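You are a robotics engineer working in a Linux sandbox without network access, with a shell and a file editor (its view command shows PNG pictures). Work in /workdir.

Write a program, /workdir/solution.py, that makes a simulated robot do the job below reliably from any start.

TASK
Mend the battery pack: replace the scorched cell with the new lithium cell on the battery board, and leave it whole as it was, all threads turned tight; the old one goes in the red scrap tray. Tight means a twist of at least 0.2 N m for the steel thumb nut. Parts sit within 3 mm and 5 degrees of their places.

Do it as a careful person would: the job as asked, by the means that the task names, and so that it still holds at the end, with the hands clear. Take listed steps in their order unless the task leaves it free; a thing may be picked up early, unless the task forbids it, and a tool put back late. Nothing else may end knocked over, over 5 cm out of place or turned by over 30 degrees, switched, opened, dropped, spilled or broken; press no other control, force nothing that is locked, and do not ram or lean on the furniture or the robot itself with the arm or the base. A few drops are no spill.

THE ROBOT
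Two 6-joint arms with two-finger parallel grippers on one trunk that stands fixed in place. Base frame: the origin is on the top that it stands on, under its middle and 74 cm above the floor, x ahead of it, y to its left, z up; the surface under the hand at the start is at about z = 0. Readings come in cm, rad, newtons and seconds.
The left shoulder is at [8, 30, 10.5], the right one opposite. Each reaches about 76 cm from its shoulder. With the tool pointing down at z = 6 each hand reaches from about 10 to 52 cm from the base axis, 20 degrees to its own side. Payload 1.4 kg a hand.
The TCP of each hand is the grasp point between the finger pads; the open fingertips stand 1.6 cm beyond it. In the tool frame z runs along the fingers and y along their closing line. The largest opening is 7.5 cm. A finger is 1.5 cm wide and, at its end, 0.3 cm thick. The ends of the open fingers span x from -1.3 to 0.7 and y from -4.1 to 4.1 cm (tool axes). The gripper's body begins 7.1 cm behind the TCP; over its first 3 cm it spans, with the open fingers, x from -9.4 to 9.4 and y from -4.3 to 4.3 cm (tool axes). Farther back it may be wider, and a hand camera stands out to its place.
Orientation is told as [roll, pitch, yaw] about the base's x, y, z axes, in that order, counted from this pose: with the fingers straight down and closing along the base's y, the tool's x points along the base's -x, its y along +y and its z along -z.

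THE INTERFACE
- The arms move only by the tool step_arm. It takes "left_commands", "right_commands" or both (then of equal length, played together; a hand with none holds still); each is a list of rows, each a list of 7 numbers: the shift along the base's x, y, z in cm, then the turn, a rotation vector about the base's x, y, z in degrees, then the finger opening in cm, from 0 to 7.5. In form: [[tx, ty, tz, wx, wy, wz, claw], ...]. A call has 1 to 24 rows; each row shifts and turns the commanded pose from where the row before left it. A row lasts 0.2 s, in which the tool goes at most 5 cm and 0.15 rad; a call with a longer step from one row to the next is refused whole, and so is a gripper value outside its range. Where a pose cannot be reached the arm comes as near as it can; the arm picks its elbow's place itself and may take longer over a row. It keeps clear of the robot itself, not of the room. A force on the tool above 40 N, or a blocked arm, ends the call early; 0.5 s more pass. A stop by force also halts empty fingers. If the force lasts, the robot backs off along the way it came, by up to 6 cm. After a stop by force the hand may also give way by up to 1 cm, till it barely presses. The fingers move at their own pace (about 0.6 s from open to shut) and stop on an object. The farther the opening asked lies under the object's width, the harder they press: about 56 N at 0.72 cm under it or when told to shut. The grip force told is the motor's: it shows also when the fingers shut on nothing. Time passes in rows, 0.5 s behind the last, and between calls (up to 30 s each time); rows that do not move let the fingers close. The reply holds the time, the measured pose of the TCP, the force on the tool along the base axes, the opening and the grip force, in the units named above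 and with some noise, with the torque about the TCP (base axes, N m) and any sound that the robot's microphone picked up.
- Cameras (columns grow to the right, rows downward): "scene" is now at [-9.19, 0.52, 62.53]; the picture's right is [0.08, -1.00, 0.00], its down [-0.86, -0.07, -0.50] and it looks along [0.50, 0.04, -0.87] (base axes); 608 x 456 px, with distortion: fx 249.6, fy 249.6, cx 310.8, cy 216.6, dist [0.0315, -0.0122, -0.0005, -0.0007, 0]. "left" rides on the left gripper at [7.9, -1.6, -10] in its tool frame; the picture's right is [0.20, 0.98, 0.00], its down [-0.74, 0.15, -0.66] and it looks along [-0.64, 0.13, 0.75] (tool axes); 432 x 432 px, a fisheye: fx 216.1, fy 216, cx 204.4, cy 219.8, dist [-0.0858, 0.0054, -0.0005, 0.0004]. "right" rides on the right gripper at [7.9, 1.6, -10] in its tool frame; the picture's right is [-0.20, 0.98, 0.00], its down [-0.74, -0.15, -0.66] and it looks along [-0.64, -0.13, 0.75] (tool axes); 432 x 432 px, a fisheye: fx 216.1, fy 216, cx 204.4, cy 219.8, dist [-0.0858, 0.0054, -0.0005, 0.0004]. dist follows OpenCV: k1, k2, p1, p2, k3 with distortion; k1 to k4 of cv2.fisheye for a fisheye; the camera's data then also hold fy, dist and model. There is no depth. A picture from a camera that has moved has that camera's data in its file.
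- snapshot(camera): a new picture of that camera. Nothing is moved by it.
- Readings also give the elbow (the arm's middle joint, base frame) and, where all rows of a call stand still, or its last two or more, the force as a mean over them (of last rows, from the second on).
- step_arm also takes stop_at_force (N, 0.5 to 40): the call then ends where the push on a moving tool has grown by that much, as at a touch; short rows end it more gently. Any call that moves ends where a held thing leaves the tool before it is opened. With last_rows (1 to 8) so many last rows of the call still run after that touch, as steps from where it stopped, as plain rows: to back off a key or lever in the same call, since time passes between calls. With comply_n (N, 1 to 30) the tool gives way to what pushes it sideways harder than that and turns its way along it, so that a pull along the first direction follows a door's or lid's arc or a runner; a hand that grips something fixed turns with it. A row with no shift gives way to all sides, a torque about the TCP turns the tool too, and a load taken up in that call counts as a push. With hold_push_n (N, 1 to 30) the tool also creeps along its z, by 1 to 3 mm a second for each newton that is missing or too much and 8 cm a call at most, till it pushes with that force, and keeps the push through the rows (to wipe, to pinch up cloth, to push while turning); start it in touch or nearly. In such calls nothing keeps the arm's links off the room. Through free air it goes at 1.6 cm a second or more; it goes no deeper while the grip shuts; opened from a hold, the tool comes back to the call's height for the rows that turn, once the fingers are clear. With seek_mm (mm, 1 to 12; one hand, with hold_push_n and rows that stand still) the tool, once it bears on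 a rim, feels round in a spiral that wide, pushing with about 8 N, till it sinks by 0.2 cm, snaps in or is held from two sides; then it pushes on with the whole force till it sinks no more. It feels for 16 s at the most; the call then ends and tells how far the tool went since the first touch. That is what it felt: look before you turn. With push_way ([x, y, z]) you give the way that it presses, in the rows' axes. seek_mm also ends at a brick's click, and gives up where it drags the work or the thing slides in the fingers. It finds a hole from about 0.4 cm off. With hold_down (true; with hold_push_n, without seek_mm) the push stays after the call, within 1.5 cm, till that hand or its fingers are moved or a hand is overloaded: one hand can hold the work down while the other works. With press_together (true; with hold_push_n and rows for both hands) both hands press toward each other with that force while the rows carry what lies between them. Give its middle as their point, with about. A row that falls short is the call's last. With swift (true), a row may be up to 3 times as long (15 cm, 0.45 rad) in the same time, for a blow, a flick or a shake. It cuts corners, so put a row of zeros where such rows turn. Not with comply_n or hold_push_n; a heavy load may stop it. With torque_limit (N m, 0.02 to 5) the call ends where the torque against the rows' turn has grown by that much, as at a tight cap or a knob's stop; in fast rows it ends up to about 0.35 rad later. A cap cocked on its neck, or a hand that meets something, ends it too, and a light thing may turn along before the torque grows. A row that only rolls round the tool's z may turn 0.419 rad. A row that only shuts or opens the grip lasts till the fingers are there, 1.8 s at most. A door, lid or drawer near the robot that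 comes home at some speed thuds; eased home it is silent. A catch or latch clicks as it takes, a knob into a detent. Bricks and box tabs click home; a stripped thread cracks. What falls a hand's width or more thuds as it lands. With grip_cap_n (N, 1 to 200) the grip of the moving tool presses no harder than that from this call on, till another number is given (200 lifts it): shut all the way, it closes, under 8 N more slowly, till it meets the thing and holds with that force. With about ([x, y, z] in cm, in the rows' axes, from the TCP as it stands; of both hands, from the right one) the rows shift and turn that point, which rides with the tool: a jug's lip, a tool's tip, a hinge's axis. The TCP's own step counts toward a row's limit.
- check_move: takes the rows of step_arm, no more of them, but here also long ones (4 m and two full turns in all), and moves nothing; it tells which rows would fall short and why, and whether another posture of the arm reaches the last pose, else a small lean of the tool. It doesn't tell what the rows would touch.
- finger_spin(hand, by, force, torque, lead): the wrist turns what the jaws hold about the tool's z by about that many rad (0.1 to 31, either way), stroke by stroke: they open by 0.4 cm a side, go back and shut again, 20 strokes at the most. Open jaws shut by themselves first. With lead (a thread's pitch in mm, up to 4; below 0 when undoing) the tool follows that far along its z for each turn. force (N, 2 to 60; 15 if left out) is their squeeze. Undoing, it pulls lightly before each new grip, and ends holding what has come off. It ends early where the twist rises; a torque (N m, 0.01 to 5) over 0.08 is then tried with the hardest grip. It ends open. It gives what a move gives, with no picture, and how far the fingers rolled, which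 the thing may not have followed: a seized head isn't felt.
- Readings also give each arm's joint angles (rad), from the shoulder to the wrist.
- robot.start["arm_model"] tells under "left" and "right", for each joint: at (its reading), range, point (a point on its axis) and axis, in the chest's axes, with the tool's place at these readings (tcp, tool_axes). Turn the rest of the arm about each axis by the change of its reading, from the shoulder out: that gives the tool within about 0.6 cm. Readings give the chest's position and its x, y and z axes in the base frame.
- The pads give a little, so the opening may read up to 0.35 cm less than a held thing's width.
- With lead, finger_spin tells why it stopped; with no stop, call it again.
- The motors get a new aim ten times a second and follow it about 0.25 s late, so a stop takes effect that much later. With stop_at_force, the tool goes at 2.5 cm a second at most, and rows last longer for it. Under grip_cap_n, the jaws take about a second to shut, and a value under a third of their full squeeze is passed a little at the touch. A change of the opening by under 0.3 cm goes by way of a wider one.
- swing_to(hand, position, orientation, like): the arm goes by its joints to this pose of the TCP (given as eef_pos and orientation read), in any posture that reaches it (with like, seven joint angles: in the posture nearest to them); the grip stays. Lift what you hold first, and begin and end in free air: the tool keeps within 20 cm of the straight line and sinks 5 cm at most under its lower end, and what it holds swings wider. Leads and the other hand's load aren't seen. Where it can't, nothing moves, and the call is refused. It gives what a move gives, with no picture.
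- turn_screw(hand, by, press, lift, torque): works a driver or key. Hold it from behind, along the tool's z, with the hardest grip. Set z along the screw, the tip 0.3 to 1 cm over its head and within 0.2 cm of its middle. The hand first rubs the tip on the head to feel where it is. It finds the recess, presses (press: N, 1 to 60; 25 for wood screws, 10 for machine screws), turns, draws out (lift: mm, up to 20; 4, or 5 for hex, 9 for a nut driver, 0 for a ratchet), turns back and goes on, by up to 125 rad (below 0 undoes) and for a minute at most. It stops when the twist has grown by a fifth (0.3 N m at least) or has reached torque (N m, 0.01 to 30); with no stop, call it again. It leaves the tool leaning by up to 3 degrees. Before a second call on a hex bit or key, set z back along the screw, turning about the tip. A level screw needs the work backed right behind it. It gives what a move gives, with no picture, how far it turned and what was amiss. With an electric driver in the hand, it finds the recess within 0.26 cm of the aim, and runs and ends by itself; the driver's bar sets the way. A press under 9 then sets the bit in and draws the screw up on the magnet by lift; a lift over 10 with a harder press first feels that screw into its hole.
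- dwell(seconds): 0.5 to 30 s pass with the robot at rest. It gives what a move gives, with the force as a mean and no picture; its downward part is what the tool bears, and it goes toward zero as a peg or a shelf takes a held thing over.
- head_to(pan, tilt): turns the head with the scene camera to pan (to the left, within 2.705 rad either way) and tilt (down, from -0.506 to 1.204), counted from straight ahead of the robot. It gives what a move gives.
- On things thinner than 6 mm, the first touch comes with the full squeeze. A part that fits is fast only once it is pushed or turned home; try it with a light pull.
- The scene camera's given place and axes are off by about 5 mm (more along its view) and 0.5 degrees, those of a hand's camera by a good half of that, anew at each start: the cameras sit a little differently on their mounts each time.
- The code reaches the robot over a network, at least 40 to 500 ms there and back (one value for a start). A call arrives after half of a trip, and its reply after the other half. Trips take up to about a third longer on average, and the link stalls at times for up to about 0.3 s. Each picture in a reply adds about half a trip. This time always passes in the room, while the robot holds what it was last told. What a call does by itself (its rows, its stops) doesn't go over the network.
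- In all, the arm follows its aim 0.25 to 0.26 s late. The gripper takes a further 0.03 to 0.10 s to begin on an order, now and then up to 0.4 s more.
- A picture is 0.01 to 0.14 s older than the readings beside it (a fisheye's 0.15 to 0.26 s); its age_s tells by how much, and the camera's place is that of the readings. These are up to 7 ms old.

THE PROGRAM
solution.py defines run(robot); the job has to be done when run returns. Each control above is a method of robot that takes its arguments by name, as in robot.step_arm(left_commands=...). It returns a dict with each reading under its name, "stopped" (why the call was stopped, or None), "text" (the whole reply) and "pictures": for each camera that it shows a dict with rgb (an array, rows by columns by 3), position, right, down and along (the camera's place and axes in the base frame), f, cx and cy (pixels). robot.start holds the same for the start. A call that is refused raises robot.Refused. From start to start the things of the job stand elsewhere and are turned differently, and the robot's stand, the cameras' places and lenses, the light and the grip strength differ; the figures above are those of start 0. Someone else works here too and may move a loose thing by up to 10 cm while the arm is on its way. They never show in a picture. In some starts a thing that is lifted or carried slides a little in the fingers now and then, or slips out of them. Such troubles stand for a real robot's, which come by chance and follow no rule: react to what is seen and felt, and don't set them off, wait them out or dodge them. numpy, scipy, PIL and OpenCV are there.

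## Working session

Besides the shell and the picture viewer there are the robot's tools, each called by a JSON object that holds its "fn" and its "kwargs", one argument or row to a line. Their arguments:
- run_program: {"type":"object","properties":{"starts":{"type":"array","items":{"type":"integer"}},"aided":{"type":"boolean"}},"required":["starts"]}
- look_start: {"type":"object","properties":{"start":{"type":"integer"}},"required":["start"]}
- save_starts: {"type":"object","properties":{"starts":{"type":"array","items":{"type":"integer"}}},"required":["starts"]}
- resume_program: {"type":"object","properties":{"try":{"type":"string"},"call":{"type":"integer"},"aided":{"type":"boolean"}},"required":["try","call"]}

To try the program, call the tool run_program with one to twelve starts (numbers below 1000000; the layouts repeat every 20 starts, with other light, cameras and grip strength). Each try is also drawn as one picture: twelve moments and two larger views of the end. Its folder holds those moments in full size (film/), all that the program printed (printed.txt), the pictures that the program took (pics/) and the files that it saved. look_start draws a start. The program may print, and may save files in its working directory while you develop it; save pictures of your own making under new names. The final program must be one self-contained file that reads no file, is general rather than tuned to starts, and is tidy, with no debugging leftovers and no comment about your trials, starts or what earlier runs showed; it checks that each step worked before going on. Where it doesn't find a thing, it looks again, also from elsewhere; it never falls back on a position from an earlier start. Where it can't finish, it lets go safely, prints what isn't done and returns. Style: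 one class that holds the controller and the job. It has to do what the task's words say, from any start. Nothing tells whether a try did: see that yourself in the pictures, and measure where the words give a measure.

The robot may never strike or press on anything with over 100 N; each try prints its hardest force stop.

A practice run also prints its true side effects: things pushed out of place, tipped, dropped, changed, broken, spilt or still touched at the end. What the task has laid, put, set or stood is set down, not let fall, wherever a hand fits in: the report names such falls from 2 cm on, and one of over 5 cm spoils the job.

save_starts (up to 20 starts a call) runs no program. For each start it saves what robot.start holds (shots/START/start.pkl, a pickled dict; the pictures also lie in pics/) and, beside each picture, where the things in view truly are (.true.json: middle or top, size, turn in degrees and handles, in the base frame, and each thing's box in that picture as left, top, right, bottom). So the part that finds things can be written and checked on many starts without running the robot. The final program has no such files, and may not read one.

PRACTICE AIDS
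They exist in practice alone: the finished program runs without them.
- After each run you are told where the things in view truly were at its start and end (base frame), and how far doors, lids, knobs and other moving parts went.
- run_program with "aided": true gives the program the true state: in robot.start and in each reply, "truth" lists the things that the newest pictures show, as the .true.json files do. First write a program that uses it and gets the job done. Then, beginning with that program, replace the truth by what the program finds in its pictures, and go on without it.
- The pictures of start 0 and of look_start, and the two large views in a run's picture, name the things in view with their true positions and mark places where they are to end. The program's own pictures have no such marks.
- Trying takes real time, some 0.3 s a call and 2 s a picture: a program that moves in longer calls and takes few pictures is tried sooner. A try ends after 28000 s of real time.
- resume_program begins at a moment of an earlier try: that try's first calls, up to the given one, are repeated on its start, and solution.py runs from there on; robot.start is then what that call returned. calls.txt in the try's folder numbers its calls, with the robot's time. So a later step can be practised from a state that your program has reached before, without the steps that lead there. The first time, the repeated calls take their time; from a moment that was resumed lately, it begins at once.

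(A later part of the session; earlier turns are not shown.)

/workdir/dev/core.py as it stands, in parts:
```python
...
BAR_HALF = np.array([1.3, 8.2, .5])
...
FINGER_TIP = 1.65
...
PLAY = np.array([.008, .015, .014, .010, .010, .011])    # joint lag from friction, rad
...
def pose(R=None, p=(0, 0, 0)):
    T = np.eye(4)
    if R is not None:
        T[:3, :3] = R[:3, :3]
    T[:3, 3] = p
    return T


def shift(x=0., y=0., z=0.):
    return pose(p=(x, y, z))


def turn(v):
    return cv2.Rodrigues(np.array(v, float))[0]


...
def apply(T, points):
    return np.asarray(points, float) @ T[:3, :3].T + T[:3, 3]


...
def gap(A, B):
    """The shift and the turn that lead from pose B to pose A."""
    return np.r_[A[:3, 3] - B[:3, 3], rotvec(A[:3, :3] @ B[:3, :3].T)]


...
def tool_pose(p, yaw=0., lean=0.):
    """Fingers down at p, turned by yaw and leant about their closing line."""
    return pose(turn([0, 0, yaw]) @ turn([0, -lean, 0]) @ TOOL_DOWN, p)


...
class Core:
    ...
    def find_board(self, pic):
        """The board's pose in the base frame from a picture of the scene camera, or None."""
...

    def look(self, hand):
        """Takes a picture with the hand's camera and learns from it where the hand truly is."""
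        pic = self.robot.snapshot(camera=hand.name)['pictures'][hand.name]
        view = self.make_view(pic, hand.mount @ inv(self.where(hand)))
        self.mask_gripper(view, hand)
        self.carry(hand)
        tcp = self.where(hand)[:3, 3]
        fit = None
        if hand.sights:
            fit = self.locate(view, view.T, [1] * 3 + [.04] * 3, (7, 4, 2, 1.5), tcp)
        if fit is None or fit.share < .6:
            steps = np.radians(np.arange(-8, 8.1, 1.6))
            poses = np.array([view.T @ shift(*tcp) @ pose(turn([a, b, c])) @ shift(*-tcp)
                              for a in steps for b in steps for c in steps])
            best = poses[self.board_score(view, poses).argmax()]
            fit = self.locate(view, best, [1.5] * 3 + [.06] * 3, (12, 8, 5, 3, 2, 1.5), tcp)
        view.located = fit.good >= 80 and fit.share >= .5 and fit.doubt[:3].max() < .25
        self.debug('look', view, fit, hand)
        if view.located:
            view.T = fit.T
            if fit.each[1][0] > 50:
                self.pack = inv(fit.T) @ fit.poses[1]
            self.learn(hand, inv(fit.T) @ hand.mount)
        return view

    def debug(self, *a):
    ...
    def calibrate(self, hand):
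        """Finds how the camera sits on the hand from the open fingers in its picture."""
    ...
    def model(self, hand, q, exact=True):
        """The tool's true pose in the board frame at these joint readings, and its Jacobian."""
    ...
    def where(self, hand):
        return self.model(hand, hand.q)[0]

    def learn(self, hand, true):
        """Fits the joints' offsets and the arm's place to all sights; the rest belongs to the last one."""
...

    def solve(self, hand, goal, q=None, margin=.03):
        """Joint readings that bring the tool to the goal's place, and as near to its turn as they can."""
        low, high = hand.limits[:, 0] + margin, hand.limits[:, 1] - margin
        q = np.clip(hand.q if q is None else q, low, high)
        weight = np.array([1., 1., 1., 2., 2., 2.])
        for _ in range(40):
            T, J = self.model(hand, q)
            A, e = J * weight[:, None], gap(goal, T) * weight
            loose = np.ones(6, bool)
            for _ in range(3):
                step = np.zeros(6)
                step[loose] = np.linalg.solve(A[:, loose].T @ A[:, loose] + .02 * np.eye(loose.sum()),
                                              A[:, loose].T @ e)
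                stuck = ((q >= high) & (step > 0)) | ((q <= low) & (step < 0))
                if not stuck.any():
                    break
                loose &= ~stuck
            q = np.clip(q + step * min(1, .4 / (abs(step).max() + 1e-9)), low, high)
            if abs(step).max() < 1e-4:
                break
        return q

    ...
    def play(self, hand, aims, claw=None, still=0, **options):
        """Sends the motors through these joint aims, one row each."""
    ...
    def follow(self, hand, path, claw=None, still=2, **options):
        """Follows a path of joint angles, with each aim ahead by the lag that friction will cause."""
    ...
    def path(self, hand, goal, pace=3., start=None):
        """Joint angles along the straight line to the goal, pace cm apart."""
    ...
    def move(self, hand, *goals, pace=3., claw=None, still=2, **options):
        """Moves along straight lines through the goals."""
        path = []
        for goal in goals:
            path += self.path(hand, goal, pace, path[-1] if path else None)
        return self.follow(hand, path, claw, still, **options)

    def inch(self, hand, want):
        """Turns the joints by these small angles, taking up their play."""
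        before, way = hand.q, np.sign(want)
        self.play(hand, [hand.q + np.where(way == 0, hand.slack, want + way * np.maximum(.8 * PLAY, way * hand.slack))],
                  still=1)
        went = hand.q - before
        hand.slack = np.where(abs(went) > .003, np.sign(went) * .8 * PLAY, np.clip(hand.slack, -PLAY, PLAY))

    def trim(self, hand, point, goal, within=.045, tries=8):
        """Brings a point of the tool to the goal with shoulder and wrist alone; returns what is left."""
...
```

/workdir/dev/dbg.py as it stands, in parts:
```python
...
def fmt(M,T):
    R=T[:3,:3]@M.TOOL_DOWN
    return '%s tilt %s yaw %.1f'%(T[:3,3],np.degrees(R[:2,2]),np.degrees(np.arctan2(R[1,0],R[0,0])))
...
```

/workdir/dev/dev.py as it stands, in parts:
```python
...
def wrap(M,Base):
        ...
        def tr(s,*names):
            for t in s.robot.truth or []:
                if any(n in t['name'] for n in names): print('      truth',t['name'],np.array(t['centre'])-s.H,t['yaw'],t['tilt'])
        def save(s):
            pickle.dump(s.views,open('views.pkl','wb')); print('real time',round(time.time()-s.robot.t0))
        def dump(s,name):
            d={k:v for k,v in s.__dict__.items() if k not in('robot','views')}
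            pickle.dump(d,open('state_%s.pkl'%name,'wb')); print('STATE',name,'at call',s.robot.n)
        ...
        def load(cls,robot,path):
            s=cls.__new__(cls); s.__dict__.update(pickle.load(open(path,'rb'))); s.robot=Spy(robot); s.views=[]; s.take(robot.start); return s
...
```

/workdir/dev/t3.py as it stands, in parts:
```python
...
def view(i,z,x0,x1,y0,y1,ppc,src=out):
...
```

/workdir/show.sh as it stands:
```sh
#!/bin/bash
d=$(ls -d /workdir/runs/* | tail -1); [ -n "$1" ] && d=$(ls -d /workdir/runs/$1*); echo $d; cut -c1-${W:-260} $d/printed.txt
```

```bash
cd /workdir; W=200 ./show.sh | grep -v '6.[0-9] 10.4'
```

```text
/workdir/runs/013_start0
 look 23 right 238 0.93 doubt 0.039 off [-0.01  0.01  0.02] [ 0.03  0.02 -0.42] pack [ 0.66 -0.34] 3.7 TCP [ 1.1  -7.04 11.88] tilt [ 0.31 -0.39] yaw 128.5 w 2.6
nut in tool [0.08 0.05 1.58]
OFFSET 0 0
  up [ 0.   -0.01  0.02] w 2.6 F [2.  3.1 1.6] M [-0.03 -0.02  0.  ] slack [ -0. -15.  11.  -8.  -0. -10.]
  up [ 0.01 -0.05  0.14] w 2.6 F [0.9 2.  0.7] M [-0.03 -0.01 -0.01] slack [  1. -12.  11.  -5.   1.  -9.]
  up [-0.   -0.04  0.6 ] w 2.6 F [ 3.1  2.4 -0.1] M [-0.01  0.01 -0.03] slack [  1. -12.  10.  -4.   2.  -6.]
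 look 24 right 245 0.95 doubt 0.041 off [ 0.01 -0.01  0.02] [ 0.09  0.03 -0.2 ] pack [ 0.66 -0.35] 3.7 TCP [ 1.07 -7.09 12.47] tilt [-0.45 -1.29] yaw 128.9 w 2.6
     trim [ 0.01  0.01 -0.09] want [ 0.  0.  0. -0. -0.  0.] slack [  1. -12.  10.  -4.   2.  -6.]
over [-0.01 -0.01  0.59] w 2.6 F [ 3.1  2.4 -0.1] M [-0.01  0.01 -0.03] slack [  1. -12.  10.  -4.   2.  -6.]
  down [-0.04  0.02  0.34] w 2.6 F [1.  1.6 1.3] M [-0.02  0.   -0.02] slack [-1. 22.  2.  3.  0. -6.]
  down [-0.02  0.04  0.1 ] w 2.6 F [-1.6 -1.8 -1. ] M [0.   0.   0.01] slack [-1. 23.  4.  3. -0. -6.]
  down [-0.05  0.   -0.06] w 2.6 F [ 0.7 -0.4  1.7] M [-0.02  0.29 -0.01] slack [-0. 29.  2.  3.  0. -5.]
  down [-0.05  0.   -0.07] w 2.6 F [ 0.  -0.6  3.5] M [-0.12  0.31 -0.01] slack [-0. 38.  1.  3.  0. -5.]
 look 25 right 247 0.96 doubt 0.039 off [-0.02  0.02 -0.06] [-0.06 -0.01 -0.14] pack [ 0.68 -0.35] 3.7 TCP [ 1.06 -7.08 11.88] tilt [ 0.07 -0.71] yaw 129.1 w 2.6
      truth steel thumb nut [ 1.1 -7.2 11. ] -25.0 0
pressed [-0.05 -0.02 -0.03] w 2.6 F [ 0.  -0.6  3.5] M [-0.12  0.31 -0.01] slack [-0. 38.  1.  3.  0. -5.]
OFFSET 0.07 0
  up [-0.01 -0.05  0.07] w 2.6 F [ 2.5  2.9 -2.1] M [-0.16  0.14 -0.04] slack [  2. -15.   2.   2.   2.  -3.]
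  up [-0.06 -0.07  0.56] w 2.6 F [ 1.6  0.5 -0.7] M [ 0.   -0.02  0.  ] slack [  1. -12.   0.   2.   2.  -5.]
 look 26 right 244 0.95 doubt 0.041 off [-0.02 -0.06  0.33] [ 0.43 -0.33 -0.15] pack [ 0.67 -0.35] 3.7 TCP [ 1.05 -7.09 12.11] tilt [-0.18 -1.  ] yaw 129.1 w 2.6
     trim [0.12 0.04 0.15] want [ 0. -4.  0. -4.  4.  0.] slack [  1. -12.   0.   2.   2.  -5.]
     trim [ 0.07 -0.02 -0.12] want [ 0.  0.  0. -0.  4.  0.] slack [  1. -12.   2. -10.  10.  -4.]
     trim [-0.04 -0.09 -0.19] want [0. 6. 0. 4. 0. 0.] slack [  1. -10.   1.  -8.  10.  -4.]
     trim [ 0.01 -0.07 -0.14] want [0. 4. 0. 0. 3. 0.] slack [-0. 15. -1. 10.  8. -5.]
     trim [ 0.01 -0.08 -0.12] want [0. 0. 0. 0. 3. 0.] slack [-0. 15.  0.  9. 10. -5.]
     trim [ 0.02 -0.08 -0.11] want [0. 0. 0. 0. 3. 0.] slack [-1. 15. -0.  9. 10. -4.]
     trim [ 0.02 -0.06 -0.1 ] want [0. 0. 0. 0. 3. 0.] slack [-1. 15. -1. 10. 10. -4.]
     trim [-0.01 -0.03 -0.09] want [0. 0. 0. 0. 0. 0.] slack [ 1. 15. -1. 10. 10. -4.]
over [0.08 0.03 0.59] w 2.6 F [ 1.  -0.3  0.1] M [ 0.03  0.02 -0.02] slack [ 1. 15. -1. 10. 10. -4.]
  down [0.1  0.03 0.6 ] w 2.6 F [-0.1  0.9  0.1] M [0.02 0.04 0.  ] slack [-1. 23. -1. 10.  5. -5.]
  down [0.07 0.01 0.57] w 2.6 F [-0.1  0.3  1. ] M [ 0.04  0.   -0.01] slack [-1. 31. -1.  8.  5. -5.]
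  down [ 0.04 -0.01  0.12] w 2.6 F [-0.3 -0.8 -0.2] M [ 0.03 -0.03 -0.05] slack [-1. 29. -4.  9.  7. -4.]
  down [ 0.03 -0.02 -0.06] w 2.6 F [-0.5 -0.5  0.4] M [ 0.01 -0.01 -0.02] slack [-2. 33. -3.  8.  6. -4.]
 look 27 right 242 0.95 doubt 0.039 off [ 0.04 -0.01 -0.22] [-0.43  0.1  -0.  ] pack [ 0.67 -0.35] 3.7 TCP [ 1.08 -7.06 12.05] tilt [-0.4  -0.95] yaw 129.2 w 2.6
      truth steel thumb nut [ 1.1 -7.2 11.2] -25.0 1
pressed [ 0.   -0.01  0.1 ] w 2.6 F [-0.5 -0.5  0.4] M [ 0.01 -0.01 -0.02] slack [-2. 33. -3.  8.  6. -4.]
OFFSET 0 0.1
  up [ 0.   -0.07  0.28] w 2.6 F [ 0.   0.8 -0.9] M [ 0.02  0.04 -0.03] slack [  0. -12.  -2.   6.   7.  -3.]
  up [-0.01 -0.05  0.93] w 2.6 F [0.9 2.2 0.1] M [ 0.04 -0.01  0.01] slack [ -1. -12.  -2.   6.   7.  -4.]
 look 28 right 250 0.96 doubt 0.041 off [ 0.04 -0.01  0.01] [-0.05 -0.03 -0.12] pack [ 0.67 -0.36] 3.7 TCP [ 1.03 -7.13 12.81] tilt [-1.17 -1.86] yaw 129.3 w 2.6
     trim [ 0.03  0.14 -0.42] want [ 0. 12.  0. -4. -4.  0.] slack [ -1. -12.  -2.   6.   7.  -4.]
     trim [-0.02 -0.04 -0.34] want [ 0. 10.  0.  0.  0.  0.] slack [-1. 15. -5. -8. -9. -5.]
     trim [-0.03 -0.09 -0.26] want [0. 8. 0. 4. 0. 0.] slack [ -3.  12.  -3.  -8. -10.  -7.]
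     trim [0.11 0.09 0.17] want [ 0. -5.  0. -6.  0.  0.] slack [-2. 12. -1.  8. -9. -4.]
     trim [-0.    0.03  0.11] want [ 0.  0.  0. -0. -0.  0.] slack [ -1. -12.  -3.  -8.  -9.  -4.]
over [0.   0.07 0.39] w 2.6 F [ 1.4  1.2 -0.3] M [-0.03  0.01 -0.05] slack [ -1. -12.  -3.  -8.  -9.  -4.]
  down [0.13 0.16 0.33] w 2.6 F [-0.2  0.1  0. ] M [ 0.01 -0.02 -0.02] slack [ -0.  22.  -3.  -3. -10.  -4.]
  down [0.12 0.2  0.1 ] w 2.6 F [-1.2 -1.   3.1] M [ 0.02  0.03 -0.01] slack [-1. 25. -4. -1. -9. -5.]
  down [0.09 0.23 0.09] w 2.6 F [-0.3 -0.6  3.2] M [-0.02  0.03 -0.02] slack [ -3.  34.  -4.  -0. -11.  -5.]
  down [0.12 0.21 0.07] w 2.6 F [-1.2 -0.8  3.5] M [ 0.04  0.04 -0.05] slack [ -2.  42.  -3.  -1. -11.  -4.]
 look 29 right 244 0.95 doubt 0.039 off [ 0.01  0.02 -0.12] [-0.1   0.1  -0.04] pack [ 0.67 -0.36] 3.8 TCP [ 1.2  -6.89 12.08] tilt [-0.77 -1.37] yaw 129.3 w 2.6
      truth steel thumb nut [ 1.2 -7.  11.2] -25.0 1
pressed [0.12 0.2  0.15] w 2.6 F [-1.2 -0.8  3.5] M [ 0.04  0.04 -0.05] slack [ -2.  42.  -3.  -1. -11.  -4.]
OFFSET -0.13 0
  up [0.13 0.17 0.26] w 2.6 F [ 0.3  0.2 -0.3] M [ 0.02 -0.01 -0.03] slack [ -1. -12.  -4.  -1.  -9.  -4.]
  up [0.11 0.18 0.51] w 2.6 F [ 0.8  0.9 -0.1] M [-0.01  0.    0.01] slack [ -1. -12.  -4.  -1.  -9.  -4.]
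 look 30 right 243 0.95 doubt 0.041 off [ 0.   -0.02  0.09] [ 0.22 -0.03 -0.13] pack [ 0.67 -0.35] 3.7 TCP [ 1.19 -6.89 12.3 ] tilt [-1.02 -1.64] yaw 129.3 w 2.6
     trim [-0.25 -0.18  0.06] want [ 0.  0.  0. 12. -4.  0.] slack [ -1. -12.  -4.  -1.  -9.  -4.]
     trim [-0.19 -0.11 -0.22] want [ 0.  6.  0.  8. -4.  0.] slack [ -1. -12.  -1.   8. -10.  -5.]
     trim [-0.05 -0.06 -0.14] want [0. 4. 0. 3. 0. 0.] slack [ -2.  15.  11.  10. -10.  -3.]
     trim [ 0.06  0.03 -0.14] want [ 0.  4.  0. -0.  0.  0.] slack [ -2.  15.  14.   8. -10.  -3.]
     trim [ 0.08  0.01 -0.13] want [ 0.  0.  0. -0.  3.  0.] slack [ -3.  15.  14.   8. -10.  -4.]
     trim [ 0.1   0.21 -0.06] want [ 0.  0.  0. -9. -4.  0.] slack [-1. 14. 12.  8.  8. -4.]
     trim [-0.07 -0.1  -0.03] want [0. 0. 0. 5. 0. 0.] slack [-2. 12. 13. -8. -9. -3.]
     trim [ 0.06  0.01 -0.02] want [ 0.  0.  0. -0.  0.  0.] slack [-2. 13. 12.  8. -7. -2.]
over [-0.19 -0.01  0.52] w 2.6 F [-0.8 -0.2 -0.6] M [ 0.03 -0.05  0.  ] slack [-2. 13. 12.  8. -7. -2.]
  down [-0.24 -0.04  0.31] w 2.6 F [-0.7 -1.   0.2] M [ 0.   -0.02 -0.01] slack [-2. 18. 12.  6. -7. -3.]
  down [-0.23 -0.02  0.11] w 2.6 F [-0.9 -0.8  1.9] M [ 0.02  0.02 -0.05] slack [-2. 21. 13.  6. -7. -2.]
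  down [-0.23 -0.05  0.09] w 2.6 F [-1.3 -0.9  3. ] M [ 0.02 -0.04 -0.02] slack [-2. 29. 12.  5. -7. -1.]
  down [-0.06 -0.01 -0.09] w 2.6 F [ 0.4 -1.1  3.5] M [-0.13  0.29 -0.06] slack [ -3.  31.  13.  10. -15.  -1.]
 look 31 right 244 0.95 doubt 0.039 off [-0.06  0.   -0.09] [-0.22  0.18  0.01] pack [ 0.62 -0.33] 4.8 TCP [ 1.1  -7.06 11.88] tilt [-0.36 -0.61] yaw 129.5 w 2.6
      truth steel thumb nut [ 0.   6.4 10.5] -85.0 0
      truth steel thumb nut [ 1.1 -7.2 11.1] -25.0 0
pressed [-0.09 -0.04 -0.03] w 2.6 F [ 0.4 -1.1  3.5] M [-0.13  0.29 -0.06] slack [ -3.  31.  13.  10. -15.  -1.]
OFFSET 0 -0.16
  up [-0.08 -0.07  0.07] w 2.6 F [2.8 1.9 1.3] M [-0.14  0.16 -0.01] slack [ -1. -15.  14.   7. -10.   0.]
  up [-0.09 -0.06  0.09] w 2.6 F [ 2.4  1.2 -2. ] M [-0.13  0.07 -0.03] slack [ -2. -15.  12.   9. -10.  -0.]
  up [-0.1  -0.01  1.07] w 2.6 F [1.9 1.7 0. ] M [-0.02 -0.02 -0.01] slack [ -1. -12.  12.  10.  -8.   0.]
 look 32 right 248 0.96 doubt 0.042 off [-0.02 -0.03  0.36] [ 0.55 -0.29 -0.09] pack [ 0.61 -0.34] 4.8 TCP [ 1.06 -7.05 12.59] tilt [-1.06 -1.62] yaw 129.6 w 2.6
     trim [ 0.1  -0.17 -0.34] want [ 0. 11.  0.  3. 10.  0.] slack [ -1. -12.  12.  10.  -8.   0.]
     trim [ 0.2   0.01 -0.36] want [ 0. 12.  0. -5.  8.  0.] slack [-1. 15. 12.  8. 10.  0.]
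     trim [ 0.08 -0.04 -0.05] want [ 0.  0.  0. -0.  5.  0.] slack [-1. 12. 11. -8. 10. -0.]
     trim [0.01 0.03 0.21] want [ 0. -6.  0. -0. -0.  0.] slack [-2. 12. 11. -8.  8. -0.]
     trim [-0.03  0.07  0.14] want [ 0. -5.  0. -0. -4.  0.] slack [ -2. -15.  12. -10.   8.  -0.]
     trim [-0.06  0.01  0.15] want [ 0. -5.  0.  0. -3.  0.] slack [ -1. -15.  10.  -8.  -8.  -0.]
     trim [-0.04 -0.03  0.14] want [ 0. -4.  0.  0. -0.  0.] slack [ -2. -15.  11.  -9. -10.   1.]
     trim [-0.03 -0.03  0.13] want [ 0.  0.  0.  0. -0.  0.] slack [ -3. -15.  11.  -9. -10.   0.]
over [ 0.03 -0.13  0.37] w 2.6 F [ 0.6  0.5 -0.4] M [-0.02 -0.01  0.01] slack [ -3. -15.  11.  -9. -10.   0.]
  down [ 0.05 -0.14  0.32] w 2.6 F [ 0.1 -0.9  0. ] M [-0.04  0.01 -0.03] slack [ -2.  22.  12. -10. -10.  -1.]
  down [ 0.08 -0.11  0.21] w 2.6 F [-0.9 -2.4  0. ] M [-0.04  0.   -0.02] slack [-1. 27. 12. -8. -8. -0.]
  down [ 0.06 -0.08  0.07] w 2.6 F [-0.7 -0.9  0.3] M [-0.06 -0.03 -0.06] slack [-2. 33. 11. -7. -9.  1.]
  down [-0.04  0.   -0.2 ] w 2.6 F [ 1.2 -0.3  2.8] M [-0.29  0.31 -0.01] slack [-3. 37.  7. -3. -4.  0.]
 look 33 right 248 0.96 doubt 0.038 off [ 0.04  0.03 -0.22] [-0.33  0.17 -0.02] pack [ 0.63 -0.33] 4.9 TCP [ 1.09 -7.06 11.9 ] tilt [-0.59 -0.72] yaw 129.6 w 2.6
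      truth steel thumb nut [ 0.   6.4 10.5] -85.0 0
      truth steel thumb nut [ 1.1 -7.2 11.1] -25.0 1
pressed [-0.09 -0.03 -0.05] w 2.6 F [ 1.2 -0.3  2.8] M [-0.29  0.31 -0.01] slack [-3. 37.  7. -3. -4.  0.]
OFFSET 0.14 0.14
  up [-0.07 -0.07  0.07] w 2.6 F [ 1.7  2.2 -0.7] M [-0.16  0.2   0.02] slack [ -2. -12.   5.  -2.  -4.   1.]
  up [ 0.02 -0.04  0.89] w 2.6 F [ 1.6  1.3 -1. ] M [ 0.05 -0.02 -0.02] slack [ -1. -12.   5.  -8.  -4.   2.]
 look 34 right 246 0.95 doubt 0.042 off [ 0.01 -0.05  0.31] [ 0.45 -0.39 -0.08] pack [ 0.64 -0.34] 4.9 TCP [ 1.15 -7.04 12.46] tilt [-1.37 -1.49] yaw 129.7 w 2.6
     trim [ 0.15  0.14 -0.2 ] want [ 0.  6.  0. -8.  0.  0.] slack [ -1. -12.   5.  -8.  -4.   2.]
     trim [ 0.16  0.12 -0.21] want [ 0.  6.  0. -7.  0.  0.] slack [ -2.  15.   6. -10.  -4.   0.]
     trim [ 0.16  0.07 -0.19] want [ 0.  6.  0. -6.  4.  0.] slack [-4. 15.  4. -8. -6. -1.]
     trim [-0.02 -0.05 -0.11] want [0. 0. 0. 0. 0. 0.] slack [-2. 12.  5. -8. 10. -1.]
over [0.16 0.19 0.61] w 2.6 F [-0.7 -1.5 -0.6] M [ 0.01  0.04 -0.01] slack [-2. 12.  5. -8. 10. -1.]
  down [0.19 0.19 0.07] w 2.6 F [-1.2 -0.7 -0.1] M [-0.02  0.02  0.02] slack [-3.  7.  6. -8.  6.  0.]
  down [ 0.22  0.17 -0.04] w 2.6 F [-1.9 -2.3  0.8] M [0.03 0.01 0.02] slack [-3. 12.  6. -8.  5. -0.]
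  down [ 0.24  0.16 -0.05] w 2.6 F [-1.8 -1.6  1.6] M [ 0.03  0.01 -0.01] slack [-2. 21.  6. -8.  5.  0.]
  down [ 0.22  0.19 -0.07] w 2.6 F [-3.1 -1.1  3.8] M [0.02 0.02 0.01] slack [-4. 29.  5. -7.  4. -2.]
 look 35 right 243 0.95 doubt 0.039 off [ 0.05  0.02 -0.27] [-0.38  0.08 -0.18] pack [ 0.63 -0.34] 4.9 TCP [ 1.34 -6.87 12.08] tilt [-1.43 -1.27] yaw 129.7 w 2.6
      truth steel thumb nut [ 1.4 -7.  11.3] -25.0 2
pressed [0.2  0.18 0.12] w 2.6 F [-3.1 -1.1  3.8] M [0.02 0.02 0.01] slack [-4. 29.  5. -7.  4. -2.]
OFFSET -0.18 0.18
  up [0.2  0.17 0.2 ] w 2.6 F [-0.2  0.5 -0.7] M [0.01 0.01 0.02] slack [ -3. -15.   7.  -9.   5.  -0.]
  up [0.2  0.17 0.23] w 2.6 F [1.1 0.9 0. ] M [ 0.02  0.05 -0.01] slack [ -3. -15.   6.  -8.   5.  -1.]
  up [0.19 0.16 0.71] w 2.6 F [0.6 0.5 0. ] M [0.04 0.04 0.02] slack [ -3. -12.   8. -10.   5.  -0.]
 look 36 right 243 0.94 doubt 0.041 off [ 0.01 -0.02  0.06] [-0.02 -0.04 -0.04] pack [ 0.63 -0.35] 4.9 TCP [ 1.33 -6.89 12.54] tilt [-1.94 -1.82] yaw 129.7 w 2.6
     trim [-0.37  0.   -0.17] want [  0.   3.   0.  10. -16.   0.] slack [ -3. -12.   8. -10.   5.  -0.]
     trim [-0.08  0.12 -0.08] want [ 0.  0.  0. -0. -8.  0.] slack [-2. 13.  9.  8. -8. -1.]
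     trim [ 0.06  0.02 -0.03] want [ 0.  0.  0. -0.  0.  0.] slack [-3. 12.  9.  7. -8.  0.]
over [-0.24  0.16  0.53] w 2.6 F [-0.3 -0.6 -1.2] M [ 0.   -0.03  0.01] slack [-3. 12.  9.  7. -8.  0.]
  down [-0.27  0.19  0.51] w 2.6 F [-0.1 -0.2 -0.7] M [0. 0. 0.] slack [-4. 24.  8.  8. -8.  1.]
  down [-0.29  0.18  0.18] w 2.6 F [-1.1 -0.9  0.1] M [-0.01 -0.06 -0.02] slack [-2. 25.  7.  8. -4.  1.]
  down [-0.3   0.19  0.17] w 2.6 F [-0.9 -1.3 -0.6] M [0.03 0.01 0.01] slack [-2. 34.  7.  8. -4.  1.]
  down [-0.33  0.22  0.09] w 2.6 F [-2.2 -1.2  1.1] M [-0.02  0.01 -0.02] slack [-4. 38.  9.  6. -6.  0.]
 look 37 right 248 0.96 doubt 0.039 off [-0.05  0.03 -0.11] [-0.14  0.26  0.01] pack [ 0.63 -0.34] 4.9 TCP [ 0.92 -6.87 12.08] tilt [-0.28 -1.55] yaw 129.7 w 2.6
      truth steel thumb nut [ 1.  -7.  11.2] -25.0 1
pressed [-0.3   0.2   0.15] w 2.6 F [-2.2 -1.2  1.1] M [-0.02  0.01 -0.02] slack [-4. 38.  9.  6. -6.  0.]
real time 150
```

```bash
cd /workdir; cat > dev/off.py <<'EOF'
import sys,pickle; sys.path.insert(0,'/workdir/dev')
import core as M
from core import *
np.set_printoptions(suppress=True,linewidth=200,precision=2)
def offline(n=0,cls=Core):
    st=pickle.load(open('/workdir/shots/%d/start.pkl'%n,'rb'))
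    return cls(Record(start=st))
EOF
cat > /tmp/a.py <<'EOF'
import sys; sys.path.insert(0,'/workdir/dev')
from off import *
c=offline(); h=c.hands[1]
print(h.points,h.axes,h.limits,h.tool,sep='\n'); print(c.hands[0].limits)
c.board=np.eye(4)
for P in ((32,-1.2),(32,-9.8),(27,-19.8)):
  az=np.arctan2(P[1]+30,P[0]-6)
  for lean in (0,6,10,13,16,20):
    q=h.q; Q=[]; E=[]
    for y in np.linspace(-1.95,1.95,27):
        T=tool_pose((*P,10.3),az+y,np.radians(lean))@shift(0,0,-1.35)
        q=c.solve(h,T,q); Q.append(q); E.append(np.degrees(norm(gap(T,c.model(h,q)[0])[3:])))
    Q=np.array(Q)
    print(P,lean,'span',np.round(1000*np.ptp(Q,axis=0)),'max q3',Q[:,3].max().round(2),'q5',Q[[0,-1],5],'err',np.round(max(E),1))
EOF
python3 /tmp/a.py
```

```text
[[  6.   -30.01   6.41]
 [  8.   -29.99  10.5 ]
 [ 19.29 -29.88  34.37]
 [ 44.42 -29.64  36.49]
 [ 48.29 -29.61  29.04]
 [ 44.3  -29.6   25.56]]
[[ 0.    0.    1.  ]
 [-0.01  1.    0.  ]
 [-0.01  1.    0.  ]
 [-0.01  1.    0.  ]
 [-1.   -0.01  0.01]
 [-0.01  0.01 -1.  ]]
[[-2.58  3.02]
 [-1.54  2.06]
 [ 0.03  3.05]
 [-1.54  1.54]
 [ 0.03  3.11]
 [-2.06  2.06]]
[[ -1.     0.01  -0.01  39.75]
 [  0.01   1.     0.01 -29.41]
 [  0.01   0.01  -1.    12.51]
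 [  0.     0.     0.     1.  ]]
[[-2.58  3.02]
 [-1.54  2.06]
 [ 0.03  3.05]
 [-1.54  1.54]
 [ 0.03  3.11]
 [-2.06  2.06]]
(32, -1.2) 0 span [ 227.  271.  415.  143.    0. 3681.] max q3 1.51 q5 [ 1.84 -1.84] err 0.1
(32, -1.2) 6 span [ 129.  104.  154.   88.  209. 3781.] max q3 1.42 q5 [ 1.89 -1.89] err 0.0
(32, -1.2) 10 span [  62.    4.   10.  241.  349. 3851.] max q3 1.47 q5 [ 1.93 -1.93] err 0.0
(32, -1.2) 13 span [  13.   85.  129.  355.  453. 3906.] max q3 1.51 q5 [ 1.95 -1.95] err 0.0
(32, -1.2) 16 span [  37.  147.  220.  434.  558. 3951.] max q3 1.51 q5 [ 1.98 -1.98] err 1.3
(32, -1.2) 20 span [ 104.  225.  329.  536.  698. 4007.] max q3 1.51 q5 [ 2. -2.] err 3.2
(32, -9.8) 0 span [ 268.  228.  293.   66.    0. 3640.] max q3 1.36 q5 [ 1.82 -1.82] err 0.0
(32, -9.8) 6 span [ 152.   91.  112.  115.  209. 3758.] max q3 1.35 q5 [ 1.88 -1.88] err 0.0
(32, -9.8) 10 span [  74.    3.    8.  239.  349. 3840.] max q3 1.39 q5 [ 1.92 -1.92] err 0.0
(32, -9.8) 13 span [  15.   75.   98.  333.  453. 3904.] max q3 1.42 q5 [ 1.95 -1.95] err 0.0
(32, -9.8) 16 span [  44.  148.  187.  429.  558. 3969.] max q3 1.45 q5 [ 1.98 -1.98] err 0.0
(32, -9.8) 20 span [ 122.  248.  306.  559.  698. 4059.] max q3 1.49 q5 [ 2.03 -2.03] err 0.0
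(27, -19.8) 0 span [ 379.  216.  196.   20.    0. 3528.] max q3 1.3 q5 [ 1.76 -1.76] err 0.0
(27, -19.8) 6 span [ 214.   89.   76.  147.  209. 3697.] max q3 1.34 q5 [ 1.85 -1.85] err 0.0
(27, -19.8) 10 span [ 104.    3.    6.  235.  349. 3811.] max q3 1.37 q5 [ 1.91 -1.91] err 0.0
(27, -19.8) 13 span [  21.   75.   69.  304.  453. 3898.] max q3 1.39 q5 [ 1.95 -1.95] err 0.0
(27, -19.8) 16 span [  62.  150.  131.  374.  558. 3986.] max q3 1.42 q5 [ 1.99 -1.99] err 0.0
(27, -19.8) 20 span [ 173.  251.  214.  464.  698. 4059.] max q3 1.45 q5 [ 2.03 -2.03] err 1.0
```

```bash
cd /workdir; python3 - <<'EOF'
s=open('dev/core.py').read()
s=s.replace('''    def solve(self, hand, goal, q=None, margin=.03):''','''    def solve(self, hand, goal, q=None, wrist=False):''')
s=s.replace('''        low, high = hand.limits[:, 0] + margin, hand.limits[:, 1] - margin
''','''        low, high = hand.limits[:, 0] + .03, hand.limits[:, 1] - .03
''')
s=s.replace('''        weight = np.array([1., 1., 1., 2., 2., 2.])
        for _ in range(40):''','''        weight = np.array([1., 1., not wrist, 2., 2., 2.])
        for _ in range(40):''')
s=s.replace('''            loose = np.ones(6, bool)
            for _ in range(3):''','''            loose = np.array([True, not wrist, not wrist, True, True, True])
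            for _ in range(3):''')
s=s.replace('''    def look(self, hand):
        """Takes a picture with the hand's camera and learns from it where the hand truly is."""''','''    def look(self, hand, touching=False):
        """Takes a picture with the hand's camera and learns from it where the hand truly is."""''')
s=s.replace('''            self.learn(hand, inv(fit.T) @ hand.mount)
        return view
''','''            if not touching:
                self.learn(hand, inv(fit.T) @ hand.mount)
        view.tool = inv(view.T) @ hand.mount
        return view
''')
s=s.replace("np.maximum(.8 * PLAY, way * hand.slack)","np.maximum(.65 * PLAY, way * hand.slack)").replace("np.sign(went) * .8 * PLAY, np.clip(hand.slack, -PLAY, PLAY))","np.sign(went) * .75 * PLAY, np.clip(hand.slack, -1.3 * PLAY, 1.3 * PLAY))")
open('dev/core.py','w').write(s)
EOF
cat > solution.py <<'EOF'
import sys; sys.path.insert(0,'/workdir/dev')
import core as M
from core import *
from dev import *
def run(robot):
    c=wrap(M,Core)(robot)
    try: go(c)
    finally: c.save()
def go(c):
    robot=c.robot; c.quiet=False
    c.H=np.r_[[t for t in robot.truth if t['name']=='cell holder'][0]['centre'][:2],0]
    c.board=c.find_board(robot.start['pictures']['scene'])
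    c.things.append(Record(name='bar',T=shift(0,0,9.2),box=(-BAR_HALF,BAR_HALF)))
    h=c.hands[1]
    c.move(h,tool_pose((0,-20,14)),still=2); print(c.calibrate(h))
    pt=np.array([-.2,0,FINGER_TIP])
    A=lambda z: apply(c.pack,(0,-6.8,z))
    d=apply(c.board,A(0))-h.points[0]; az=np.arctan2(d[1],d[0]); a,b=az-1.9,az+1.9
    def at(yaw,z,p=pt): return tool_pose(A(z),yaw,np.radians(10))@shift(*-p)
    def P(tag): 
        T=c.where(h); ax=T@pose(turn([0,-np.radians(10),0]))
        print('  ',tag,apply(T,pt)-A(9.7),fmt(M,ax).split('tilt')[1],'w',h.width,h.squeeze,'F',h.force,'M',h.moment,'slack',np.round(1000*h.slack),'t',robot.last['clock'])
    def sweep(y0,y1,claw,p=pt,**k):
        path=[];q=h.q; z=apply(c.where(h),p)[2]
        for y in np.linspace(y0,y1,29)[1:]:
            q=c.solve(h,at(y,z,p),q,wrist=True); path.append(q)
        c.follow(h,path,claw,still=1,**k); P('sweep')
    def truez(): return [t for t in robot.truth if 'nut' in t['name'] and t['centre'][1]<c.H[1]][0]['centre'][2]-.7
    c.move(h,at(b,12.5),claw=4.2,still=3); c.look(h)
    sweep(b,az,4.2); c.look(h); sweep(az,a,4.2); c.look(h)
    z=9.7
    c.move(h,at(a,z+.5),pace=.7,still=3); P('down'); c.look(h)
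    for k in range(11):
        c.trim(h,pt,A(z+.5),.08,3); P('ready')
        c.dump('r%d'%k)
        c.play(h,[],claw=0,still=2,grip_cap_n=200 if k==0 else 25); P('shut')
        p=apply(inv(c.where(h)),A(apply(c.where(h),pt)[2])); print('   p',p); p[1]=0
        sweep(a,b,0,p); c.look(h,True); c.tr('nut'); z=truez()
        c.dump('s%d'%k)
        if k==10: break
        c.play(h,[],claw=4.2,still=1); P('open')
        sweep(b,a,4.2); c.look(h)
EOF
```

```text
(no output)
```

{"fn": "run_program", "kwargs": {
  "starts": [0,1,2],
  "aided": true
}}

```text
start 0: the program ran to its end; ended at 245 s after 125 calls; force stops 0; side effects: pk nut1 is still touched; picture: runs/014_start0/film.png
truly, at the start (base frame, cm): lithium cell middle [32.0, 5.6, 5.5], turned -90.0 degrees; lithium cell middle [32.0, 3.2, 5.5], turned -90.0 degrees; lithium cell middle [36.6, -10.3, 4.3], turned -96.0 degrees; lithium cell middle [32.0, -1.6, 5.5], turned -90.0 degrees; contact bar middle [32.0, 2.0, 9.2], turned -90.0 degrees; steel thumb nut middle [32.0, 8.8, 10.4], turned -90.0 degrees; steel thumb nut middle [32.0, -4.8, 10.4], turned -90.0 degrees; scorched cell middle [32.0, 0.8, 5.5], turned -90.0 degrees; scrap top [33.0, 26.0, 1.4], turned -90.0 degrees; red scrap tray middle [33.0, 26.0, 2.4], turned -90.0 degrees; cell holder middle [32.0, 2.0, 5.8], turned -90.0 degrees; battery board middle [35.0, 2.0, 1.3], turned -90.0 degrees; battery leaflet middle [65.9, -2.0, 13.3], turned -92.0 degrees
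truly, at the end (base frame, cm): lithium cell middle [33.5, 5.1, 5.5], turned -75.0 degrees; lithium cell middle [34.2, 2.8, 5.5], turned -74.0 degrees; lithium cell middle [36.6, -10.3, 4.3], turned -96.0 degrees; lithium cell middle [35.5, -1.8, 5.5], turned -74.0 degrees; contact bar middle [34.5, 1.7, 9.3], turned -75.0 degrees; steel thumb nut middle [32.7, 8.2, 10.5], turned -74.0 degrees; steel thumb nut middle [36.4, -4.9, 11.0], turned -154.0 degrees; scorched cell middle [34.8, 0.5, 5.5], turned -74.0 degrees; scrap top [33.0, 26.0, 1.4], turned -90.0 degrees; cell holder middle [34.5, 1.7, 5.8], turned -74.0 degrees; red scrap tray middle [33.0, 26.0, 2.4], turned -90.0 degrees; battery board middle [35.0, 2.0, 1.3], turned -90.0 degrees; battery leaflet middle [65.9, -2.0, 13.3], turned -92.0 degrees
 -12.  -0.   5.] t 219.3
   p [0.04 0.05 1.61]
   sweep [0.17 0.29 0.89]  [ 13.79 -19.06] yaw 108.4 w 2.57 22.9 F [-0.8 -1.   3.1] M [-0.01 -0.27 -0.04] slack [ -8.  10.  -2.  10. -10. -11.] t 226.7
 look 26 right 196 0.88 doubt 0.052 off [0.05 0.1  0.02] [0.02 0.32 0.37] pack [ 1.5  -0.28] 9.7 TCP [ 3.19 -7.19 12.12] tilt [ 10.33 -10.14] yaw 109.3 w 2.57
      truth steel thumb nut [ 0.6  6.4 10.5] -80.0 2
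      truth steel thumb nut [ 3. -7. 11.] 95.0 2
STATE s9 at call 115
   open [0.22 1.04 0.46]  [ 14.41 -20.69] yaw 109.3 w 4.22 0.0 F [-0.5  0.   0.7] M [-0.05  0.    0.  ] slack [ -7.  11. -21.  40.  21.   5.] t 227.9
   sweep [0.35 0.72 0.56]  [-11.67  13.2 ] yaw -29.6 w 4.22 1.0 F [-2.6 -2.3 -0.8] M [ 0.02 -0.01  0.03] slack [ -8. -15.  14.  10. -10.  11.] t 235.2
 look 27 right 209 0.89 doubt 0.055 off [-0.05  0.09 -0.01] [0.3  0.13 0.51] pack [ 1.52 -0.22] 9.9 TCP [ 2.79 -6.02 11.88] tilt [-3.27  8.63] yaw -31.0 w 4.22
     trim [-0.35 -0.56  0.53] want [  0. -13.   0.  24.  12.   0.] slack [ -8. -15.  14.  10. -10.  11.]
     trim [-0.45 -0.54  0.37] want [ 0. -8.  0. 27.  7.  0.] slack [ -8. -20. -10.   8.   8.   8.]
     trim [-0.49 -0.55  0.36] want [ 0. -8.  0. 28.  7.  0.] slack [ -8. -20. -10. -13.  13.   9.]
     trim [-0.53 -0.55  0.36] want [ 0. -8.  0. 29.  5.  0.] slack [ -7. -20. -10. -13.  13.   8.]
   ready [0.53 0.55 0.74]  [-11.98  13.69] yaw -30.5 w 4.22 1.2 F [-3.9 -2.  -0.1] M [ 0.03  0.06 -0.04] slack [ -7. -20. -10. -13.  13.   8.] t 238.5
STATE r10 at call 122
   #123 step_arm {'grip_cap_n': 25} | None |  | w 2.68 g 21.5 F [-2.7, -2.7, -0.2] M [-0.02, 0.01, -0.06] t 240.4
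   shut [ 0.39 -0.08  0.83]  [-11.75  15.05] yaw -30.0 w 2.68 21.5 F [-2.7 -2.7 -0.2] M [-0.02  0.01 -0.06] slack [ -5. -20.  -7. -35.  -4.  10.] t 240.4
   p [ 0.17 -0.14  1.61]
   #124 step_arm {} | None | right hand out of reach, approached as far as the arm can: row 20 (row 20: joint 4 at its end (1 is at the shoulder); short by 0.2 cm and 0.14 rad) | w 2.57 g 21.2 F [-3.2, -2.1, 0.4] M [-0.18, -0.39, -0.07] t 245.1
   sweep [1.47 0.42 0.98]  [ -0.16 -14.59] yaw 72.9 w 2.57 21.2 F [-3.2 -2.1  0.4] M [-0.18 -0.39 -0.07] slack [0. 0. 0. 0. 0. 0.] t 245.1
 look 28 right 144 0.57 doubt 0.043 off [-0.17  0.23  0.05] [ 0.19 -0.82 -0.33] pack [ 1.75 -0.32] 11.4 TCP [ 4.35 -7.07 12.26] tilt [ 1.78 -5.01] yaw 72.4 w 2.57
      truth steel thumb nut [ 0.7  6.2 10.5] -74.0 1
      truth steel thumb nut [ 4.4 -6.9 11. ] -155.0 1
STATE s10 at call 125
real time 594

start 1: the program ran to its end; ended at 228 s after 115 calls; force stops 0; side effects: pk nut1 is still touched; picture: runs/014_start1/film.png
truly, at the start (base frame, cm): lithium cell middle [27.0, 0.6, 5.5], turned -90.0 degrees; lithium cell middle [27.0, -1.8, 5.5], turned -90.0 degrees; lithium cell middle [36.7, -17.0, 4.3], turned 28.0 degrees; lithium cell middle [27.0, -6.6, 5.5], turned -90.0 degrees; contact bar middle [27.0, -3.0, 9.2], turned -90.0 degrees; steel thumb nut middle [27.0, 3.8, 10.4], turned -90.0 degrees; steel thumb nut middle [27.0, -9.8, 10.4], turned -90.0 degrees; scorched cell middle [27.0, -4.2, 5.5], turned -90.0 degrees; scrap top [28.0, 21.0, 1.4], turned -90.0 degrees; red scrap tray middle [28.0, 21.0, 2.4], turned -90.0 degrees; battery board middle [30.0, -3.0, 1.3], turned -90.0 degrees; cell holder middle [27.0, -3.0, 5.8], turned -90.0 degrees; battery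 leaflet middle [60.0, -2.9, 13.3], turned -92.0 degrees; blue t-shirt middle [31.7, 70.7, 3.2], its own corners (two of the hem, then the upper outer ends) [[29.5, 68.1, 0.1], [30.4, 74.4, 0.1], [29.4, 79.7, 0.1], [35.6, 67.2, 0.1]], the middle of its top edge [32.8, 72.7, 5.8], 18% lying open
truly, at the end (base frame, cm): lithium cell middle [26.8, 0.4, 5.5], turned -92.0 degrees; lithium cell middle [26.7, -2.0, 5.5], turned -92.0 degrees; lithium cell middle [36.7, -17.0, 4.3], turned 28.0 degrees; lithium cell middle [26.6, -6.8, 5.5], turned -92.0 degrees; contact bar middle [26.7, -3.2, 9.2], turned -92.0 degrees; steel thumb nut middle [26.9, 3.6, 10.4], turned -92.0 degrees; steel thumb nut middle [26.5, -10.0, 11.2], turned 156.0 degrees; scorched cell middle [26.7, -4.4, 5.5], turned -92.0 degrees; scrap top [28.0, 21.0, 1.4], turned -90.0 degrees; cell holder middle [26.7, -3.2, 5.8], turned -92.0 degrees; battery board middle [30.0, -3.0, 1.3], turned -90.0 degrees; red scrap tray middle [28.0, 21.0, 2.4], turned -90.0 degrees; battery leaflet middle [60.0, -2.9, 13.3], turned -92.0 degrees; blue t-shirt middle [31.7, 70.7, 3.2], its own corners (two of the hem, then the upper outer ends) [[29.5, 68.1, 0.1], [30.4, 74.4, 0.1], [29.4, 79.7, 0.1], [35.6, 67.2, 0.1]], the middle of its top edge [32.8, 72.7, 5.8], 18% lying open
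7. -11.  13.   5.   8.   7.]
   ready [-0.06 -0.1   1.04]  [-5.66 18.45] yaw -63.6 w 4.14 0.1 F [ 1.6  1.4 -0.3] M [ 0.06 -0.01 -0.02] slack [ -7. -11.  13.   5.   8.   7.] t 200.1
STATE r9 at call 102
   #103 step_arm {'grip_cap_n': 25} | None |  | w 2.63 g 25.3 F [0.4, 1.5, -0.2] M [0.08, -0.1, 0.04] t 201.8
   shut [-0.01 -0.07  1.12]  [-6.01 18.29] yaw -63.7 w 2.63 25.3 F [ 0.4  1.5 -0.2] M [ 0.08 -0.1   0.04] slack [-8. -7. 12.  8.  6.  6.] t 201.8
   p [-0.15  0.04  1.64]
   sweep [ 0.   -0.14  1.48]  [18.38 -5.95] yaw 150.6 w 2.62 26.2 F [-0.5 -1.4 -0.9] M [ 0.03 -0.04 -0.02] slack [  8. -15.  14.  10. -10. -11.] t 209.0
 look 26 right 254 0.84 doubt 0.042 off [-0.12 -0.11  0.  ] [-0.18  0.39  1.91] pack [-0.24 -0.17] -2.0 TCP [ 0.02 -7.12 12.77] tilt [ 9.5  -1.74] yaw 149.4 w 2.62
      truth steel thumb nut [-0.1  6.6 10.4] -92.0 0
      truth steel thumb nut [-0.6 -7.1 11.2] -64.0 3
STATE s9 at call 106
   open [-0.33 -0.23  1.52]  [18.9  -5.22] yaw 151.4 w 4.21 0.0 F [-0.8 -1.5 -0.6] M [ 0.02 -0.02  0.  ] slack [  4. -16.  16.  -4. -11.   3.] t 210.1
   sweep [-0.04 -0.06  1.51]  [-6.16 19.49] yaw -62.8 w 4.21 0.1 F [1.5 0.5 0.4] M [-0.03 -0.02  0.04] slack [  8. -13.  13.  10.  -5.  11.] t 217.3
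 look 27 right 182 0.9 doubt 0.066 off [-0.15  0.08  0.03] [-0.02 -0.09  0.59] pack [-0.27 -0.21] -2.1 TCP [-0.51 -6.62 12.76] tilt [-1.61 10.91] yaw -64.0 w 4.21
     trim [-0.13  0.1  -0.18] want [ 0.  0.  0.  0. -9.  0.] slack [  8. -13.  13.  10.  -5.  11.]
     trim [-0.07 -0.03 -0.2 ] want [ 0.  0.  0.  0. -0.  0.] slack [  7. -14.  14.   8.  -8.   8.]
   ready [0.07 0.03 1.5 ]  [-5.52 19.38] yaw -64.0 w 4.21 0.0 F [0.7 1.4 0.5] M [ 0.01  0.   -0.01] slack [  7. -14.  14.   8.  -8.   8.] t 218.4
STATE r10 at call 111
   #112 step_arm {'grip_cap_n': 25} | None |  | w 2.61 g 20.8 F [0.2, -0.7, 0.4] M [-0.01, 0.01, 0.04] t 220.2
   shut [-0.06  0.03  1.52]  [-5.15 19.4 ] yaw -64.4 w 2.61 20.8 F [ 0.2 -0.7  0.4] M [-0.01  0.01  0.04] slack [  6. -13.  14.   4.  -4.  -0.] t 220.2
   p [-0.25  0.04  1.66]
   sweep [0.09 0.03 1.66]  [18.63 -7.12] yaw 150.2 w 2.61 20.3 F [-0.4 -0.3 -0.3] M [ 0.05 -0.02 -0.03] slack [  8. -12.  14.  10.  -0. -11.] t 227.5
 look 28 right 254 0.84 doubt 0.043 off [-0.02 -0.06  0.04] [-0.09  0.07  1.74] pack [-0.25 -0.18] -1.9 TCP [ 0.05 -7.09 12.9 ] tilt [10.1  -2.76] yaw 149.0 w 2.61
      truth steel thumb nut [-0.1  6.6 10.4] -92.0 0
      truth steel thumb nut [-0.5 -7.  11.2] 156.0 6
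STATE s10 at call 115
real time 451

start 2: the program ran to its end; ended at 252 s after 112 calls; force stops 0; side effects: pk nut1 is still touched; picture: runs/014_start2/film.png
truly, at the start (base frame, cm): lithium cell middle [32.0, 5.6, 5.5], turned -90.0 degrees; lithium cell middle [32.0, 3.2, 5.5], turned -90.0 degrees; lithium cell middle [35.1, -22.0, 4.3], turned -44.0 degrees; lithium cell middle [32.0, -1.6, 5.5], turned -90.0 degrees; contact bar middle [32.0, 2.0, 9.2], turned -90.0 degrees; steel thumb nut middle [32.0, 8.8, 10.4], turned -90.0 degrees; steel thumb nut middle [32.0, -4.8, 10.4], turned -90.0 degrees; scorched cell middle [32.0, 0.8, 5.5], turned -90.0 degrees; scrap top [33.0, 26.0, 1.4], turned -90.0 degrees; red scrap tray middle [33.0, 26.0, 2.4], turned -90.0 degrees; cell holder middle [32.0, 2.0, 5.8], turned -90.0 degrees; battery board middle [35.0, 2.0, 1.3], turned -90.0 degrees; battery leaflet middle [65.6, -2.2, 13.3], turned -87.0 degrees
truly, at the end (base frame, cm): lithium cell middle [32.1, 5.6, 5.5], turned -89.0 degrees; lithium cell middle [32.1, 3.2, 5.5], turned -89.0 degrees; lithium cell middle [35.1, -22.0, 4.3], turned -44.0 degrees; lithium cell middle [32.2, -1.6, 5.5], turned -89.0 degrees; contact bar middle [32.2, 2.0, 9.2], turned -89.0 degrees; steel thumb nut middle [32.0, 8.8, 10.4], turned -89.0 degrees; steel thumb nut middle [32.4, -4.7, 11.5], turned 41.0 degrees; scorched cell middle [32.2, 0.8, 5.5], turned -89.0 degrees; scrap top [33.0, 26.0, 1.4], turned -90.0 degrees; cell holder middle [32.2, 2.0, 5.8], turned -89.0 degrees; red scrap tray middle [33.0, 26.0, 2.4], turned -90.0 degrees; battery board middle [35.0, 2.0, 1.3], turned -90.0 degrees; battery leaflet middle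 [65.6, -2.2, 13.3], turned -87.0 degrees
ack [ -8. -13.  11.   5.  -9.   9.] t 221.6
   p [-0.2   0.04  1.65]
   sweep [0.03 0.09 0.97]  [14.49 -9.1 ] yaw 139.4 w 2.58 20.8 F [-0.2 -1.2 -0.1] M [ 0.18 -0.12  0.  ] slack [  8. -12.   9.  10.  10. -11.] t 229.2
 look 26 right 280 0.92 doubt 0.039 off [0.01 0.04 0.05] [-0.14 -0.2   0.06] pack [ 0.18 -0.01] 1.3 TCP [ 0.66 -6.99 12.23] tilt [ 7.25 -2.92] yaw 139.8 w 2.58
      truth steel thumb nut [ 0.   6.8 10.4] -89.0 0
      truth steel thumb nut [ 0.3 -6.8 11. ] -141.0 0
STATE s9 at call 101
   open [0.05 0.14 1.  ]  [14.56 -9.06] yaw 140.2 w 4.17 0.2 F [ 0.2  0.2 -0.2] M [0.02 0.03 0.  ] slack [  8. -12.  10.  10.  11.   3.] t 230.9
   sweep [0.1  0.13 0.77]  [-8.08 16.26] yaw -53.8 w 4.17 0.1 F [-1.7 -0.8 -0.5] M [-0.02 -0.01  0.06] slack [ -8. -15.  14.  10. -10.  11.] t 238.4
 look 27 right 185 0.92 doubt 0.063 off [-0.05  0.02 -0.05] [-0.02 -0.09 -0.02] pack [ 0.21 -0.04] 0.8 TCP [ 0.29 -6.29 12.12] tilt [-2.29  8.37] yaw -54.3 w 4.17
     trim [-0.16 -0.15  0.29] want [ 0. -8.  0.  8.  0.  0.] slack [ -8. -15.  14.  10. -10.  11.]
     trim [-0.02 -0.02  0.26] want [ 0. -7.  0.  0.  0.  0.] slack [ -6. -20.  14.   8.  -7.   9.]
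     trim [-0.03 -0.02  0.24] want [ 0. -7.  0.  0. -0.  0.] slack [ -4. -20.  16.   3.  -8.   7.]
     trim [-0.07 -0.05  0.23] want [ 0.  0.  0.  0. -0.  0.] slack [ -4. -20.  15.   5.  -8.   5.]
   ready [0.07 0.05 0.87]  [-7.44 16.27] yaw -54.2 w 4.17 0.0 F [ 0.4 -0.7  0.3] M [0.05 0.   0.03] slack [ -4. -20.  15.   5.  -8.   5.] t 242.5
STATE r10 at call 108
   #109 step_arm {'grip_cap_n': 25} | None |  | w 2.62 g 22.7 F [-0.2, 0.2, -0.3] M [0.04, -0.04, 0.05] t 244.5
   shut [0.02 0.01 0.89]  [-7.31 16.23] yaw -54.1 w 2.62 22.7 F [-0.2  0.2 -0.3] M [ 0.04 -0.04  0.05] slack [ -3. -19.  15.   3.  -6.   7.] t 244.5
   p [-0.19 -0.02  1.65]
   #111 step_arm {} | None | right hand out of reach, approached as far as the arm can: row 1 (row 1: joint 4 at its end (1 is at the shoulder); short by 0.2 cm and 0.07 rad) | w 2.64 g 22.0 F [0.5, 0.6, -0.1] M [-0.04, -0.01, -0.01] t 251.3
   sweep [0.12 0.18 1.4 ]  [ 13.52 -13.62] yaw 124.9 w 2.64 22.0 F [ 0.5  0.6 -0.1] M [-0.04 -0.01 -0.01] slack [0. 0. 0. 0. 0. 0.] t 251.3
 look 28 right 280 0.92 doubt 0.043 off [-0.08  0.07  0.06] [-0.11  0.12 -0.34] pack [ 0.18 -0.03] 1.2 TCP [ 0.84 -7.05 12.64] tilt [ 7.86 -5.78] yaw 125.9 w 2.64
      truth steel thumb nut [ 0.   6.8 10.4] -89.0 0
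      truth steel thumb nut [ 0.4 -6.7 11.5] 41.0 6
STATE s10 at call 112
real time 513
```

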